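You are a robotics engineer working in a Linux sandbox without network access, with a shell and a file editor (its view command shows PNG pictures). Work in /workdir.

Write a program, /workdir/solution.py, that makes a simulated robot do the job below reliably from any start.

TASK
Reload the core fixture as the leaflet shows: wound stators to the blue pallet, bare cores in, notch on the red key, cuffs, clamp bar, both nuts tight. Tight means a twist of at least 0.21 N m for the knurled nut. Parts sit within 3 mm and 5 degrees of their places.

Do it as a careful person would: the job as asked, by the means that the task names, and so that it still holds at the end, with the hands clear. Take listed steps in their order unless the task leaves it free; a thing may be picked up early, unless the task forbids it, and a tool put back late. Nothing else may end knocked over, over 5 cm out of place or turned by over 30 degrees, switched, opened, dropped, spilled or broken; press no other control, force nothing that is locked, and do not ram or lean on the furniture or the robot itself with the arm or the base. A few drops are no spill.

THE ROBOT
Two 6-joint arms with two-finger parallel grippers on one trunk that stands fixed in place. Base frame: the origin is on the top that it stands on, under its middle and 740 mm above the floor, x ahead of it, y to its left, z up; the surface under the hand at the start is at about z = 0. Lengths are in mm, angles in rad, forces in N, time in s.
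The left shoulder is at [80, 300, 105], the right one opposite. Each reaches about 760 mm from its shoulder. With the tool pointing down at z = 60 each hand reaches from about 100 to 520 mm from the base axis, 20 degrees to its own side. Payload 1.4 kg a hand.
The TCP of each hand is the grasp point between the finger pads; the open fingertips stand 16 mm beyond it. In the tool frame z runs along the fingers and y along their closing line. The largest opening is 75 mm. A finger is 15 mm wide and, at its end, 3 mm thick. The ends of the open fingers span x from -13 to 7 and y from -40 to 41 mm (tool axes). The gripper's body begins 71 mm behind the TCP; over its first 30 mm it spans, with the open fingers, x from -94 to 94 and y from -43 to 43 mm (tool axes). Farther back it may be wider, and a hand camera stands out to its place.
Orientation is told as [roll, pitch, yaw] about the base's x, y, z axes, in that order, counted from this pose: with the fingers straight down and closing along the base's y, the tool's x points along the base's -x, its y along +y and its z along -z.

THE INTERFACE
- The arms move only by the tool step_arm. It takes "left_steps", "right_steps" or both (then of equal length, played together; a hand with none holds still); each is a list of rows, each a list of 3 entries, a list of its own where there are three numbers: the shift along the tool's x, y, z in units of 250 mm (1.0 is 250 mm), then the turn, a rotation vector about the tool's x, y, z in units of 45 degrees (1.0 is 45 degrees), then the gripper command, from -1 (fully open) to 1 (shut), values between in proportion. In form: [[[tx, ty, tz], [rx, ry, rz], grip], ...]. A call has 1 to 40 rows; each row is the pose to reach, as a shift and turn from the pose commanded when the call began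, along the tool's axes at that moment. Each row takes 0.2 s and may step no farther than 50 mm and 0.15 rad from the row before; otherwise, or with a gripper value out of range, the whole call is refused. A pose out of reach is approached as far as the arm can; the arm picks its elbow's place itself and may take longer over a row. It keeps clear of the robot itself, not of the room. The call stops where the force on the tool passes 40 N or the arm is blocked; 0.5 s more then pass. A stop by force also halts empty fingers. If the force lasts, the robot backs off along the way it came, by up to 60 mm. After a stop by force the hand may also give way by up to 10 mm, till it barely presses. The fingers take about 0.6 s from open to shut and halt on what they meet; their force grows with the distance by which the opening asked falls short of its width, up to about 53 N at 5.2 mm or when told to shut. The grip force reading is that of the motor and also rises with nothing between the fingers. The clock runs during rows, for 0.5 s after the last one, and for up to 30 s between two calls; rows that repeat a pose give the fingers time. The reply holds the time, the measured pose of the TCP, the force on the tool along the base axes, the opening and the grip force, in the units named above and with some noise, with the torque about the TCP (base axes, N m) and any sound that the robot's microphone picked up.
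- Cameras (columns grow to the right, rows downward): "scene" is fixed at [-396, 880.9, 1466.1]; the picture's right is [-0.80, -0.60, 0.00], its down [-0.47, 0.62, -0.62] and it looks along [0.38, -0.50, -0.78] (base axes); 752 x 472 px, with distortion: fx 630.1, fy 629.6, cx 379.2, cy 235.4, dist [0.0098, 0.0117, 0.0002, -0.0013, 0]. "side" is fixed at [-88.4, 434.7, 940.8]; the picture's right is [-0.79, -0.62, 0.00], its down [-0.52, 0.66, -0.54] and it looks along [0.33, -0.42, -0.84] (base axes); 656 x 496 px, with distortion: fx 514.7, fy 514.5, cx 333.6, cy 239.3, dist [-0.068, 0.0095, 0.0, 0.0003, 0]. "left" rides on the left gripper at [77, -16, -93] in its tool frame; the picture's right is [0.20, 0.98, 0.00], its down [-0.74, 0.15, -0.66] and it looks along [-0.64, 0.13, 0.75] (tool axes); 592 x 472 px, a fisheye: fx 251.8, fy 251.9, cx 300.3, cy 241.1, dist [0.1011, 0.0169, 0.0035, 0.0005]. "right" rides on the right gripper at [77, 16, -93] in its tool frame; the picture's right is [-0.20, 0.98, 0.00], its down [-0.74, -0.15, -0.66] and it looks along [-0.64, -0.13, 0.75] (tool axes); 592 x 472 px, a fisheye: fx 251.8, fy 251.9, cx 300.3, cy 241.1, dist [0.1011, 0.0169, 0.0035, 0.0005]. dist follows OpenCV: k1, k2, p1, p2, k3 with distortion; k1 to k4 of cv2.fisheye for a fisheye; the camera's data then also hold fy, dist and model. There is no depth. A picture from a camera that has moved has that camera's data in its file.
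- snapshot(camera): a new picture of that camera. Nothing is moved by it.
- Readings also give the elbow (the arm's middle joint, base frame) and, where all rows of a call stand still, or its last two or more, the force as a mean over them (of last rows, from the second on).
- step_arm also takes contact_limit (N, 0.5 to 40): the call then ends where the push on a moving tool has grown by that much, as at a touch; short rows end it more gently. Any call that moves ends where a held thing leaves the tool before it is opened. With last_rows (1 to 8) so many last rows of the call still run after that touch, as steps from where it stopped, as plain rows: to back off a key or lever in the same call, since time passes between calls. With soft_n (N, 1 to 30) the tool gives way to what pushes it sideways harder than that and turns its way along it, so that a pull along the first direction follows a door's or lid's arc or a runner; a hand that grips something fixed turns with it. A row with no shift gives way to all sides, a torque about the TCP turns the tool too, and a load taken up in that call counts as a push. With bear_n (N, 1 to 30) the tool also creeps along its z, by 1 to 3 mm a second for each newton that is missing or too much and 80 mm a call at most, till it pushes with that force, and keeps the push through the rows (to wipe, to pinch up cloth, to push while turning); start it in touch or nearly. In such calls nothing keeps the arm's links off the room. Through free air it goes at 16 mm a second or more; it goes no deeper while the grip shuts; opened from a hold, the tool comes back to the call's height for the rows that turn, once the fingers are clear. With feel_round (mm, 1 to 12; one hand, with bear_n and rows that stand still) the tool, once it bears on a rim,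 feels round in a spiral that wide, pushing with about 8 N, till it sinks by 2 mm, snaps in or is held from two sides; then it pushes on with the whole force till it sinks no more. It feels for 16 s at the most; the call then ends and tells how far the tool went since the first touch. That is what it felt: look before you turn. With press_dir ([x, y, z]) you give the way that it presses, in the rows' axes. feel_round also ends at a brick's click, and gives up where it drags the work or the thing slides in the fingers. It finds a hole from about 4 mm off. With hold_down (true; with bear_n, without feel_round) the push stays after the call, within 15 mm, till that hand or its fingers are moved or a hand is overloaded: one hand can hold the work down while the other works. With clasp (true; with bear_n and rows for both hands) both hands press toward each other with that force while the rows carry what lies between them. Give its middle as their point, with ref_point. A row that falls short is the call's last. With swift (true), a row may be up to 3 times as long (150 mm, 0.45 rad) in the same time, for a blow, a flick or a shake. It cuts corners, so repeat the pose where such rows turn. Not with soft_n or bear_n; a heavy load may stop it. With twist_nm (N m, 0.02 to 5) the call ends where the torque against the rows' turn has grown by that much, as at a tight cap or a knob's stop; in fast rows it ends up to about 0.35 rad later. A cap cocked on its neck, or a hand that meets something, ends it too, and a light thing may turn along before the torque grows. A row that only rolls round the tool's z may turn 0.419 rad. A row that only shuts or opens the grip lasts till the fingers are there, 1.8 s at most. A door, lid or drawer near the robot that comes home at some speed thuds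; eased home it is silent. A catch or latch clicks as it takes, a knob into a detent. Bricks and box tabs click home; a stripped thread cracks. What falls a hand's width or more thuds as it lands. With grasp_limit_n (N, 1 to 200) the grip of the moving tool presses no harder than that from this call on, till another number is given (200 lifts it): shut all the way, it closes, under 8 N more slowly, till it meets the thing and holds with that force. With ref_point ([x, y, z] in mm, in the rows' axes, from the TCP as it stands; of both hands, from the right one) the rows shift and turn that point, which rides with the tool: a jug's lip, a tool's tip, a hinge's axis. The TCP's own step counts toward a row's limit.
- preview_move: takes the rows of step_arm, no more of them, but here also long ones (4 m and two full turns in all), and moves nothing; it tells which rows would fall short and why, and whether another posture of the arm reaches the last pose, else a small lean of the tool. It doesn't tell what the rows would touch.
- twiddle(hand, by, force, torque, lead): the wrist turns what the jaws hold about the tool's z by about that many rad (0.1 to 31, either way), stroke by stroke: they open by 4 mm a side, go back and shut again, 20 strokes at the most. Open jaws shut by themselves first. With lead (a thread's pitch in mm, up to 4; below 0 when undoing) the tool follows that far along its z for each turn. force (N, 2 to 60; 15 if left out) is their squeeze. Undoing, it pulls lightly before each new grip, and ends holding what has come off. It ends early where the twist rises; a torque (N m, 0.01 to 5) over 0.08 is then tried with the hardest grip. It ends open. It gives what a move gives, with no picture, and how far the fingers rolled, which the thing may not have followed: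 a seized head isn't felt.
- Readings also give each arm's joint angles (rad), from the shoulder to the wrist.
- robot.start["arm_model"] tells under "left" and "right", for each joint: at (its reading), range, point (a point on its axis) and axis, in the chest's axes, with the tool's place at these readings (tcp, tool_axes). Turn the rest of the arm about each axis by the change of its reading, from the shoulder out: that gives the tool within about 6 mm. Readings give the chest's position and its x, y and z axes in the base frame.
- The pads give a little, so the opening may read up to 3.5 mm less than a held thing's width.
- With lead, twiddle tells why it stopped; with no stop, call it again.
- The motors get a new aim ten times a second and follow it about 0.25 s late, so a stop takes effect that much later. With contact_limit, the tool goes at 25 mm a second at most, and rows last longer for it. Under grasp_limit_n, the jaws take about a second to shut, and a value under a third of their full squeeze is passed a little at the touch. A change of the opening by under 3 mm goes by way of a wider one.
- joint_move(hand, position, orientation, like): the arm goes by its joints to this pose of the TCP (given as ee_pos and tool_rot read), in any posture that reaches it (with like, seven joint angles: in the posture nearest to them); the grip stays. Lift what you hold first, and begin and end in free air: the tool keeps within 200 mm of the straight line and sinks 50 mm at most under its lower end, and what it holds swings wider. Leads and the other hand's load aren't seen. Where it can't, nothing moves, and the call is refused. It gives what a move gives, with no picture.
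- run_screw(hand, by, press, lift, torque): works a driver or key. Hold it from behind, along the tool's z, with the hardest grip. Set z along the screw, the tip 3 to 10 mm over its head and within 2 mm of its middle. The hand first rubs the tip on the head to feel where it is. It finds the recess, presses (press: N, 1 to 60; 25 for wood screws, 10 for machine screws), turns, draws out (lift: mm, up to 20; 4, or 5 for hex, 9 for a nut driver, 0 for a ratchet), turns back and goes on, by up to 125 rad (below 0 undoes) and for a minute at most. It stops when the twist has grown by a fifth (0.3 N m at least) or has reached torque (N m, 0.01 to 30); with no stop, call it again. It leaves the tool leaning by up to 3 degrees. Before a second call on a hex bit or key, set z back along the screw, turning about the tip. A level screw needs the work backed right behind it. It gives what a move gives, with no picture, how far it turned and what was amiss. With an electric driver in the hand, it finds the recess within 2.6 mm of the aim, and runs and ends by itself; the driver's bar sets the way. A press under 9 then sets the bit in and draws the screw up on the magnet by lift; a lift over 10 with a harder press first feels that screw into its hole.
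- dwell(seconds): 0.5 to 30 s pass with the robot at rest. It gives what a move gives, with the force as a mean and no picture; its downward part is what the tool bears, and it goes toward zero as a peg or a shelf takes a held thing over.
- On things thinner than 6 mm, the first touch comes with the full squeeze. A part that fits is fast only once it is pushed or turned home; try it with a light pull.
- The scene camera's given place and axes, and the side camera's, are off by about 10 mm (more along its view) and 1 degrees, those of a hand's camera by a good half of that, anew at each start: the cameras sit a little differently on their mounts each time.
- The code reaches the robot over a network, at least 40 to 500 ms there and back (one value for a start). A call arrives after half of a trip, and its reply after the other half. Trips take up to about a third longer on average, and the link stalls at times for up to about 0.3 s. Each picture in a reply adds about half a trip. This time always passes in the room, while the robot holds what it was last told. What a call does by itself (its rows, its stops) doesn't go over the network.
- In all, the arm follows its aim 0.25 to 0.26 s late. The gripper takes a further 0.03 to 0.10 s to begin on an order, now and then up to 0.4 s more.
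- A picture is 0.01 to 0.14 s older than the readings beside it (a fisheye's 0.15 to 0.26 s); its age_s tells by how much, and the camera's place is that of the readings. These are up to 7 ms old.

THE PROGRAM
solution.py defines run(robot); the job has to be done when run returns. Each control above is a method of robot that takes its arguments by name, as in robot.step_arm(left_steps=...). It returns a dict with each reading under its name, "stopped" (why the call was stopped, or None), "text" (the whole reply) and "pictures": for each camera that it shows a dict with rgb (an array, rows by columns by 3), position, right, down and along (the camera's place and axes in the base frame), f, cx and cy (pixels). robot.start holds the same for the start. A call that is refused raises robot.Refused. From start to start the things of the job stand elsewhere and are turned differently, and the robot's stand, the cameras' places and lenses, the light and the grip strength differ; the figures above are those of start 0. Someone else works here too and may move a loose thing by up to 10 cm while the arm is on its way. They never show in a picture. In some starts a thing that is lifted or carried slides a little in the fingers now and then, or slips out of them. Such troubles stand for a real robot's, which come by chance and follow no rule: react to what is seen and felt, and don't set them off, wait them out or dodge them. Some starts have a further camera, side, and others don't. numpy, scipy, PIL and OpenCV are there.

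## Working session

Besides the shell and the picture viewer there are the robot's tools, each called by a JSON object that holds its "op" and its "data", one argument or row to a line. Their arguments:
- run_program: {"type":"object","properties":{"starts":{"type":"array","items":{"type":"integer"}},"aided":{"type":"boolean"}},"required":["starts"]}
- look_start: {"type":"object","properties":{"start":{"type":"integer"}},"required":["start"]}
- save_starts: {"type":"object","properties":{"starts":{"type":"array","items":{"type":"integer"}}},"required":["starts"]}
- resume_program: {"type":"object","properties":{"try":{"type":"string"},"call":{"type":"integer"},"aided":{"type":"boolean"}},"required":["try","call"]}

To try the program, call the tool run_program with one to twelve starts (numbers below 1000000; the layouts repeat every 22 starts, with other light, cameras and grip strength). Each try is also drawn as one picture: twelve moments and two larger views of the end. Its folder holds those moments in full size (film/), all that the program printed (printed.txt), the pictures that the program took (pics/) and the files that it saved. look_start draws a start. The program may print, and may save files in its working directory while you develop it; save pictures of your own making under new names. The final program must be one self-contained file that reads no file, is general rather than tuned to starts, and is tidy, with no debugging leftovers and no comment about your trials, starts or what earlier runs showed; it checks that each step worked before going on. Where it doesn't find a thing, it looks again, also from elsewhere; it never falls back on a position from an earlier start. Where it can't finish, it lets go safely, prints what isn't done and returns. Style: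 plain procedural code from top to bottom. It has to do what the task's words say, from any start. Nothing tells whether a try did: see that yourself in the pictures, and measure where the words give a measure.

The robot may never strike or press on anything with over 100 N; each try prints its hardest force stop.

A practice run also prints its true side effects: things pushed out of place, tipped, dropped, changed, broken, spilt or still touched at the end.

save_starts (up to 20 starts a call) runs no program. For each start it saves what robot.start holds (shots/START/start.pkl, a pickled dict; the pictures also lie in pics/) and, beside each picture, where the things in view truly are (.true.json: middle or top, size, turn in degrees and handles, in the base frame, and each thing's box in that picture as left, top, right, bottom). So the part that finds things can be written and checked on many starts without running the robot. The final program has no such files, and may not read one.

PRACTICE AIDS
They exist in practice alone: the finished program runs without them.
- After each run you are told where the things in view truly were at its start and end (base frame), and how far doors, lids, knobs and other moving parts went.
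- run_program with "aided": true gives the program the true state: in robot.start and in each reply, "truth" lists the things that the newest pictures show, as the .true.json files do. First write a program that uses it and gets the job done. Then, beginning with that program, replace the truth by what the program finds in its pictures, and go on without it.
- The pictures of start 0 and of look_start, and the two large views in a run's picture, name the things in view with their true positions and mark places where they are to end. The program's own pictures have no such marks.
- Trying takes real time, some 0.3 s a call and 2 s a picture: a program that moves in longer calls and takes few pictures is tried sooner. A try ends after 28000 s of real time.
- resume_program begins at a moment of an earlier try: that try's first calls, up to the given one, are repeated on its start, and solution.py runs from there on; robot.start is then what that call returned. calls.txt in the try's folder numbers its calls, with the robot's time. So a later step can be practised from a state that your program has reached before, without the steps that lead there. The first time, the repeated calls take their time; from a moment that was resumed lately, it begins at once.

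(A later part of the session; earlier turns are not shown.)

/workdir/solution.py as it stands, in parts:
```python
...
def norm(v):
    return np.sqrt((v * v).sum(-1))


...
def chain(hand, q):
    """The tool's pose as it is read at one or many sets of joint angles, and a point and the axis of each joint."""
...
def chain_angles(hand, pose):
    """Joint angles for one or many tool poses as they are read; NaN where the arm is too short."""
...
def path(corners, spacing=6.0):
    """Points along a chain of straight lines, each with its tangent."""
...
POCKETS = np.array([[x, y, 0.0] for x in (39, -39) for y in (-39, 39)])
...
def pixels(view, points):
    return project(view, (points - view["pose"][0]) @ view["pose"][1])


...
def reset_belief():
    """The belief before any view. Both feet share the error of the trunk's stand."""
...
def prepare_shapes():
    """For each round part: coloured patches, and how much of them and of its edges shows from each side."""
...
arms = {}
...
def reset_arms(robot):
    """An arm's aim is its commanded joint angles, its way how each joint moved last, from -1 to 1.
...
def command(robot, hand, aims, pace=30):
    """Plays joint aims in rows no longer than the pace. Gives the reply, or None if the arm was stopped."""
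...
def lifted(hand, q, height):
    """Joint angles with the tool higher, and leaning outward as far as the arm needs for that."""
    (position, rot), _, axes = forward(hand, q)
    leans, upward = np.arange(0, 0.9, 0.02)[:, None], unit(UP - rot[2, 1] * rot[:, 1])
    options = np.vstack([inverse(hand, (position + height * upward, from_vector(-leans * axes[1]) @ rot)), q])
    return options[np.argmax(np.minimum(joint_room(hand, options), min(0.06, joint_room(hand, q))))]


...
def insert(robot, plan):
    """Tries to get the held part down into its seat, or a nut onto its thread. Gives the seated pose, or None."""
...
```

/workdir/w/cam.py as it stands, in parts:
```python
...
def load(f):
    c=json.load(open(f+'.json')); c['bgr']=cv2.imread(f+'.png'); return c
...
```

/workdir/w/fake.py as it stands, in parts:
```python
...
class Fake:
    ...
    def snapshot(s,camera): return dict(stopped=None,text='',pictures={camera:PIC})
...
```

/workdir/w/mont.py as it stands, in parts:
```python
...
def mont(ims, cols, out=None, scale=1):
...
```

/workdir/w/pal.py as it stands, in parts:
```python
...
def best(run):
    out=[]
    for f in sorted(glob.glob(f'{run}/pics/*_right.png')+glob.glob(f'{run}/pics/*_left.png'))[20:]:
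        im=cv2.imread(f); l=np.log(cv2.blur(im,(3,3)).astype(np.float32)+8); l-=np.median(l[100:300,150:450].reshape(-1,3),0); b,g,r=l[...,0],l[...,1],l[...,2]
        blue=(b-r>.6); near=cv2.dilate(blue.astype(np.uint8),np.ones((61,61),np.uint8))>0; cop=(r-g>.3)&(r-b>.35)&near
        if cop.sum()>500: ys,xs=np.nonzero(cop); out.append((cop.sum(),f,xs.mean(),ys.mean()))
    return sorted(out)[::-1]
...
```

View /workdir/w/b.png

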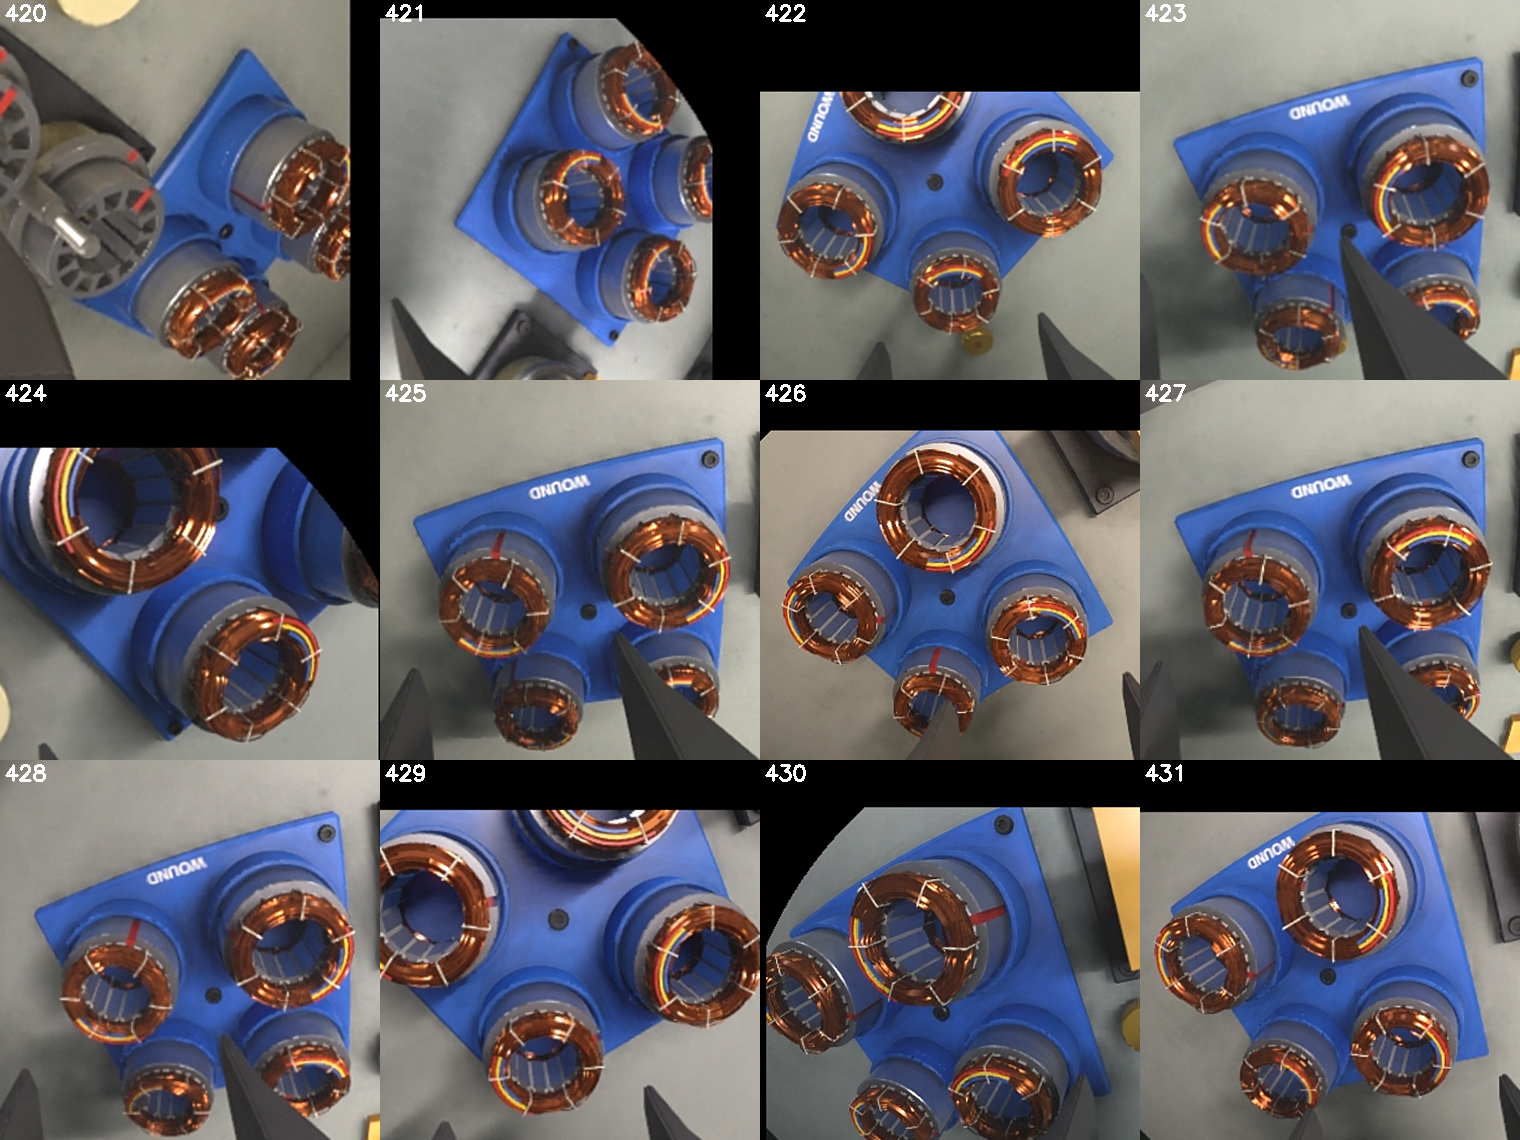

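```bash
cd /workdir; cat > w/probe.py <<'EOF'
import sys
sys.path.insert(0,'/workdir/w')
import numpy as np, sol as S
from scipy.spatial.transform import Rotation
np.set_printoptions(precision=1,suppress=True)
H=30
def run(robot):
    S.prepare_shapes(); S.reset_belief(); S.reset_arms(robot)
    h='right'; a=S.arms[h]; a['opening']=0
    goal=S.chain_angles(h,(np.array([353.4,-512.4,49.0]),Rotation.from_euler('xyz',[0.004,-0.777,0.854]).as_matrix()@S.TOOL_DOWN))
    start=a['joints'].copy(); print(start.round(2),goal.round(2))
    up=lambda q:S.lifted(h,q,H)
    pts=[up(start)]+list(np.linspace(up(start),up(goal),7)[1:])+[goal]
    for q in pts:
        r=S.command(robot,h,[q]); s=robot.snapshot(camera='right')
        t=[t for t in s.get('truth') or [] if t['name']=='knurled nut' and t['centre'][1]<-50]
        tool=S.chain(h,a['joints'])[0]
        print(bool(r),tool[0],a['width'],r and r['right_contact_force'],[(x['centre'],x['tilt'],(np.array(x['centre'])-tool[0])@tool[1]) for x in t])
EOF
cp w/probe.py solution.py
```

```text
(no output)
```

{"op": "resume_program", "data": {
  "try": "038_start421",
  "call": 392,
  "aided": true
}}

```text
start 421: the program ran to its end; ended at 995 s after 16 calls; force stops 0; side effects: fx nut is still touched; picture: runs/041_start421/film.png
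truly, at the start (base frame, mm): small wound stator middle [297.0, 266.0, 29.0], turned -144.0 degrees; small bare core middle [429.0, 185.0, 13.0], turned 101.0 degrees; nylon cuff middle [325.0, 55.0, 9.0], turned -85.0 degrees; small wound stator middle [412.0, -292.0, 31.0], turned 82.0 degrees; small bare core middle [405.0, 280.0, 13.0], turned -5.0 degrees; nylon cuff middle [320.0, -103.0, 9.0], turned -107.0 degrees; small wound stator middle [325.0, 50.0, 42.0], turned -57.0 degrees; small bare core middle [168.0, 1.0, 13.0], turned -139.0 degrees; nylon cuff middle [177.0, -266.0, 9.0], turned -145.0 degrees; small wound stator middle [438.0, -417.0, 25.0], turned 167.0 degrees; small bare core middle [51.0, 118.0, 13.0], turned 55.0 degrees; nylon cuff middle [454.0, -309.0, 13.0], turned 37.0 degrees; clamp bar middle [448.0, -68.0, 16.0], turned -86.0 degrees; knurled nut middle [352.0, -24.0, 9.0], turned 128.0 degrees; knurled nut middle [362.0, -170.0, 9.0], turned 176.0 degrees; grey core tray middle [289.0, 210.0, 7.0], turned -90.0 degrees
truly, at the end (base frame, mm): small wound stator middle [319.0, -395.0, 35.0], turned -170.0 degrees; small bare core middle [245.0, 46.0, 43.0], turned -91.0 degrees; nylon cuff middle [245.0, 46.0, 57.0], turned -179.0 degrees; small wound stator middle [319.0, -316.0, 35.0], turned 65.0 degrees; small bare core middle [245.0, -38.0, 43.0], turned -90.0 degrees; nylon cuff middle [245.0, -122.0, 58.0], turned -17.0 degrees; small wound stator middle [241.0, -316.0, 35.0], turned 96.0 degrees; small bare core middle [245.0, -122.0, 43.0], turned -90.0 degrees; nylon cuff middle [245.0, -205.0, 58.0], turned 156.0 degrees; small wound stator middle [241.0, -394.0, 35.0], turned 156.0 degrees; small bare core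 middle [245.0, -206.0, 43.0], turned -91.0 degrees; nylon cuff middle [245.0, -39.0, 57.0], turned 143.0 degrees; clamp bar middle [244.0, -81.0, 82.0], turned -90.0 degrees; knurled nut middle [245.0, 4.0, 83.0], turned 125.0 degrees; knurled nut middle [359.0, -512.0, 55.0], turned -49.0 degrees; blue pole middle [239.0, 473.0, 25.0], turned 180.0 degrees
[ 0.6  0.6  1.6  1.4  1.9 -0.6] [-0.9  0.5  1.6  1.2  0.8 -1.8]
True [ 328.6 -215.3   90.9] 26.9 [0.8, -0.4, -1.3] [([329.0, -221.0, 81.0], 177, array([-0.2, -1.3, 11.4]))]
True [ 336.7 -261.7   79.8] 26.9 [0.0, 0.9, -2.0] [([335.0, -264.0, 69.0], 167, array([-1.5, -0.6, 11.1]))]
True [ 354.4 -301.2   70. ] 26.9 [0.9, 1.5, -1.9] [([354.0, -300.0, 60.0], 152, array([-2.3, -1.3,  9.7]))]
True [ 359.4 -349.3   63.3] 26.9 [0.4, 0.4, -2.5] [([359.0, -348.0, 53.0], 139, array([-0.1, -2.1, 10.2]))]
True [ 360.  -395.1   62.4] 26.9 [0.9, -0.3, -1.4] [([362.0, -390.0, 53.0], 126, array([-2. , -1.8, 10.5]))]
True [ 358.5 -449.6   66.6] 26.9 [-0.2, -0.1, -1.9] [([363.0, -443.0, 58.0], 114, array([-2.2, -1.6, 11.4]))]
True [ 346.3 -512.6   78.7] 26.9 [0.2, 0.3, -2.3] [([354.0, -507.0, 71.0], 103, array([-1.3, -2.4, 11.9]))]
True [ 351.8 -517.    62.6] 26.9 [0.5, -1.2, 1.0] [([359.0, -512.0, 55.0], 103, array([-0.8, -2. , 11.4]))]
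```

```bash
cd /workdir; cp w/final_038.py solution.py; cd w; cat > endv2.py <<'EOF'
import sys,glob,json,cv2,numpy as np,mont,sol as S
C={420:(280,-355),423:(280,-255),424:(280,-305),425:(280,-455),427:(230,-205),429:(280,-155),430:(280,-355),426:(280,-155)}
ims=[]
for n,(cx,cy) in C.items():
    files=sorted(glob.glob('/workdir/runs/038_start%d/pics/*.json'%n)); files=[f for f in files if 'left' in f or 'right' in f]
    for px,py,_ in S.POCKETS:
        p=np.array([cx+px,cy+py,58.]); best=None
        for f in files[20:]:
            d=json.load(open(f)); R=np.stack([d['right'],d['down'],d['along']],1); e=np.array(d['position'])
            v=dict(pose=(e,R),lens=[d['f'],d['fy'],d['cx'],d['cy'],*d['dist']]); uv=S.pixels(v,p[None])[0]; dist=np.linalg.norm(e-p)
            if not(60<uv[0]<530 and 45<uv[1]<215): continue
            im=cv2.imread(f[:-4]+'png'); r=int(36*252/dist*1.1); x,y=uv.astype(int)
            c=cv2.copyMakeBorder(im,200,200,200,200,0)[200+y-r:200+y+r,200+x-r:200+x+r]; g=c.astype(float)+8
            cop=((g[...,2]>1.4*g[...,1])&(g[...,2]>1.8*g[...,0])).mean()
            s=(e-p)[2]/dist/dist*(cop>.12)*(dist>105)
            if not best or s>best[0]: best=(s,c)
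        c=cv2.resize(best[1],(180,180),interpolation=cv2.INTER_CUBIC); c=cv2.convertScaleAbs(c,alpha=min(2.2,220/np.percentile(c,99)))
        cv2.putText(c,str(n),(2,14),0,.5,(255,255,255),1); ims.append(c)
mont.mont(ims,8,'b.png')
EOF
python endv2.py
```

```text
(no output)
```

View /workdir/w/b.png

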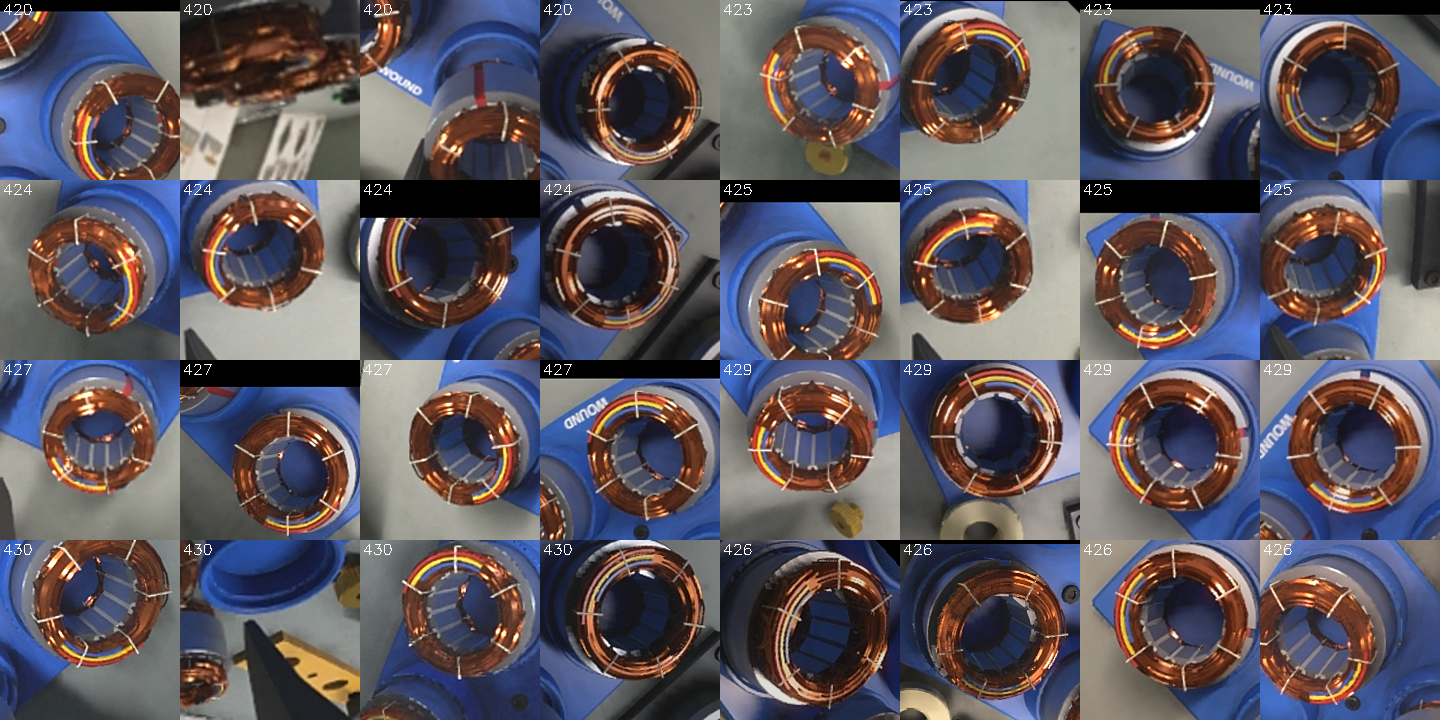

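```bash
cd /workdir; python - <<'EOF'
s=open('w/probe.py').read().replace('H=30','H=60').replace("pts=[up(start)]+list(np.linspace(up(start),up(goal),7)[1:])+[goal]","pts=[[up(start),up(goal),goal],[up(goal),up(start),start],[up(start),up(goal),goal]]").replace("S.command(robot,h,[q])","S.command(robot,h,q)")
open('solution.py','w').write(s)
EOF
```

```text
(no output)
```

{"op": "resume_program", "data": {
  "try": "038_start421",
  "call": 392,
  "aided": true
}}

```text
start 421: the program ran to its end; ended at 998 s after 6 calls; force stops 0; side effects: fx nut is still touched; picture: runs/042_start421/film.png
truly, at the start (base frame, mm): small wound stator middle [297.0, 266.0, 29.0], turned -144.0 degrees; small bare core middle [429.0, 185.0, 13.0], turned 101.0 degrees; nylon cuff middle [325.0, 55.0, 9.0], turned -85.0 degrees; small wound stator middle [412.0, -292.0, 31.0], turned 82.0 degrees; small bare core middle [405.0, 280.0, 13.0], turned -5.0 degrees; nylon cuff middle [320.0, -103.0, 9.0], turned -107.0 degrees; small wound stator middle [325.0, 50.0, 42.0], turned -57.0 degrees; small bare core middle [168.0, 1.0, 13.0], turned -139.0 degrees; nylon cuff middle [177.0, -266.0, 9.0], turned -145.0 degrees; small wound stator middle [438.0, -417.0, 25.0], turned 167.0 degrees; small bare core middle [51.0, 118.0, 13.0], turned 55.0 degrees; nylon cuff middle [454.0, -309.0, 13.0], turned 37.0 degrees; clamp bar middle [448.0, -68.0, 16.0], turned -86.0 degrees; knurled nut middle [352.0, -24.0, 9.0], turned 128.0 degrees; knurled nut middle [362.0, -170.0, 9.0], turned 176.0 degrees; grey core tray middle [289.0, 210.0, 7.0], turned -90.0 degrees
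truly, at the end (base frame, mm): small wound stator middle [319.0, -394.0, 35.0], turned -170.0 degrees; small bare core middle [245.0, 46.0, 43.0], turned -91.0 degrees; nylon cuff middle [245.0, 46.0, 57.0], turned -179.0 degrees; small wound stator middle [319.0, -317.0, 35.0], turned 66.0 degrees; small bare core middle [245.0, -38.0, 43.0], turned -90.0 degrees; nylon cuff middle [245.0, -122.0, 58.0], turned -17.0 degrees; small wound stator middle [241.0, -316.0, 35.0], turned 96.0 degrees; small bare core middle [245.0, -122.0, 43.0], turned -90.0 degrees; nylon cuff middle [245.0, -205.0, 58.0], turned 156.0 degrees; small wound stator middle [241.0, -394.0, 35.0], turned 156.0 degrees; small bare core middle [245.0, -206.0, 43.0], turned -91.0 degrees; nylon cuff middle [245.0, -39.0, 57.0], turned 143.0 degrees; clamp bar middle [244.0, -81.0, 82.0], turned -90.0 degrees; knurled nut middle [245.0, 4.0, 83.0], turned 125.0 degrees; knurled nut middle [359.0, -511.0, 58.0], turned -49.0 degrees; blue pole middle [239.0, 473.0, 25.0], turned 180.0 degrees
[ 0.6  0.6  1.6  1.4  1.9 -0.6] [-0.9  0.5  1.6  1.2  0.8 -1.8]
True [ 351.9 -515.6   66.4] 26.9 [1.2, -0.4, 1.8] [([359.0, -511.0, 59.0], 103, array([-0.7, -2.2, 11. ]))]
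True [ 329.5 -211.8   72.9] 26.9 [-0.3, 1.0, 1.1] [([329.0, -217.0, 63.0], 178, array([-0.5, -0.5, 11.2]))]
True [ 351.  -516.3   65.6] 26.9 [0.0, 0.6, 0.5] [([359.0, -511.0, 58.0], 103, array([-1.3, -2.4, 11.9]))]
```

```bash
cd /workdir; cp w/final_038.py solution.py; cd w; python - <<'EOF'
import glob,json,cv2,numpy as np,mont,sol as S
ims=[]
for n,k in ((420,1),(420,2),(430,1)):
    files=[f for f in sorted(glob.glob('/workdir/runs/038_start%d/pics/*.json'%n)) if 'left' in f or 'right' in f]
    p=np.array([280,-355,58.])+S.POCKETS[k]; out=[]
    for f in files[20:]:
        d=json.load(open(f)); R=np.stack([d['right'],d['down'],d['along']],1); e=np.array(d['position'])
        uv=S.pixels(dict(pose=(e,R),lens=[d['f'],d['fy'],d['cx'],d['cy'],*d['dist']]),p[None])[0]; dist=np.linalg.norm(e-p)
        if not(40<uv[0]<550 and 20<uv[1]<270): continue
        im=cv2.imread(f[:-4]+'png'); r=int(50*252/dist); x,y=uv.astype(int)
        c=cv2.copyMakeBorder(im,200,200,200,200,0)[200+y-r:200+y+r,200+x-r:200+x+r]; g=c.astype(float)+8
        if ((g[...,2]>1.4*g[...,1])&(g[...,2]>1.8*g[...,0])).mean()>.06: out.append(((e-p)[2]/dist/dist,c,f[-14:-5]))
    out=sorted(out,key=lambda o:-o[0])[:5]
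    for j in range(5):
        c=cv2.resize(out[j][1],(200,200),interpolation=cv2.INTER_CUBIC) if j<len(out) else np.zeros((200,200,3),np.uint8)
        c=cv2.convertScaleAbs(c,alpha=1.4); cv2.putText(c,'%d/%d %s'%(n,k,out[j][2] if j<len(out) else ''),(2,14),0,.45,(255,255,255),1); ims.append(c)
mont.mont(ims,5,'b.png')
EOF
```

```text
(no output)
```

View /workdir/w/b.png

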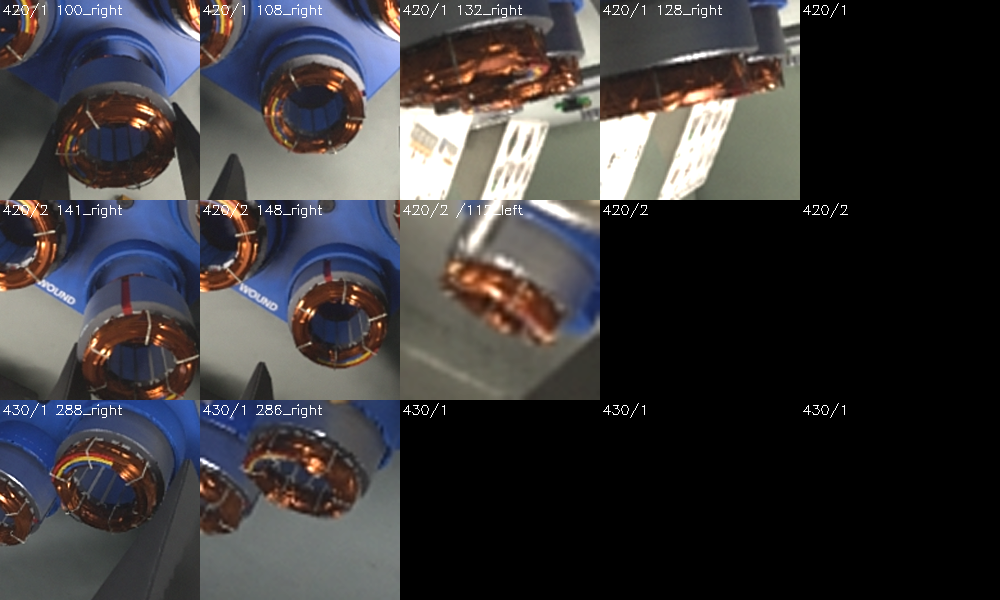

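```bash
cd /workdir; cmp solution.py w/final_038.py && cmp solution.py runs/038_start420/solution.py && echo "final in place"
```

```text
final in place
```

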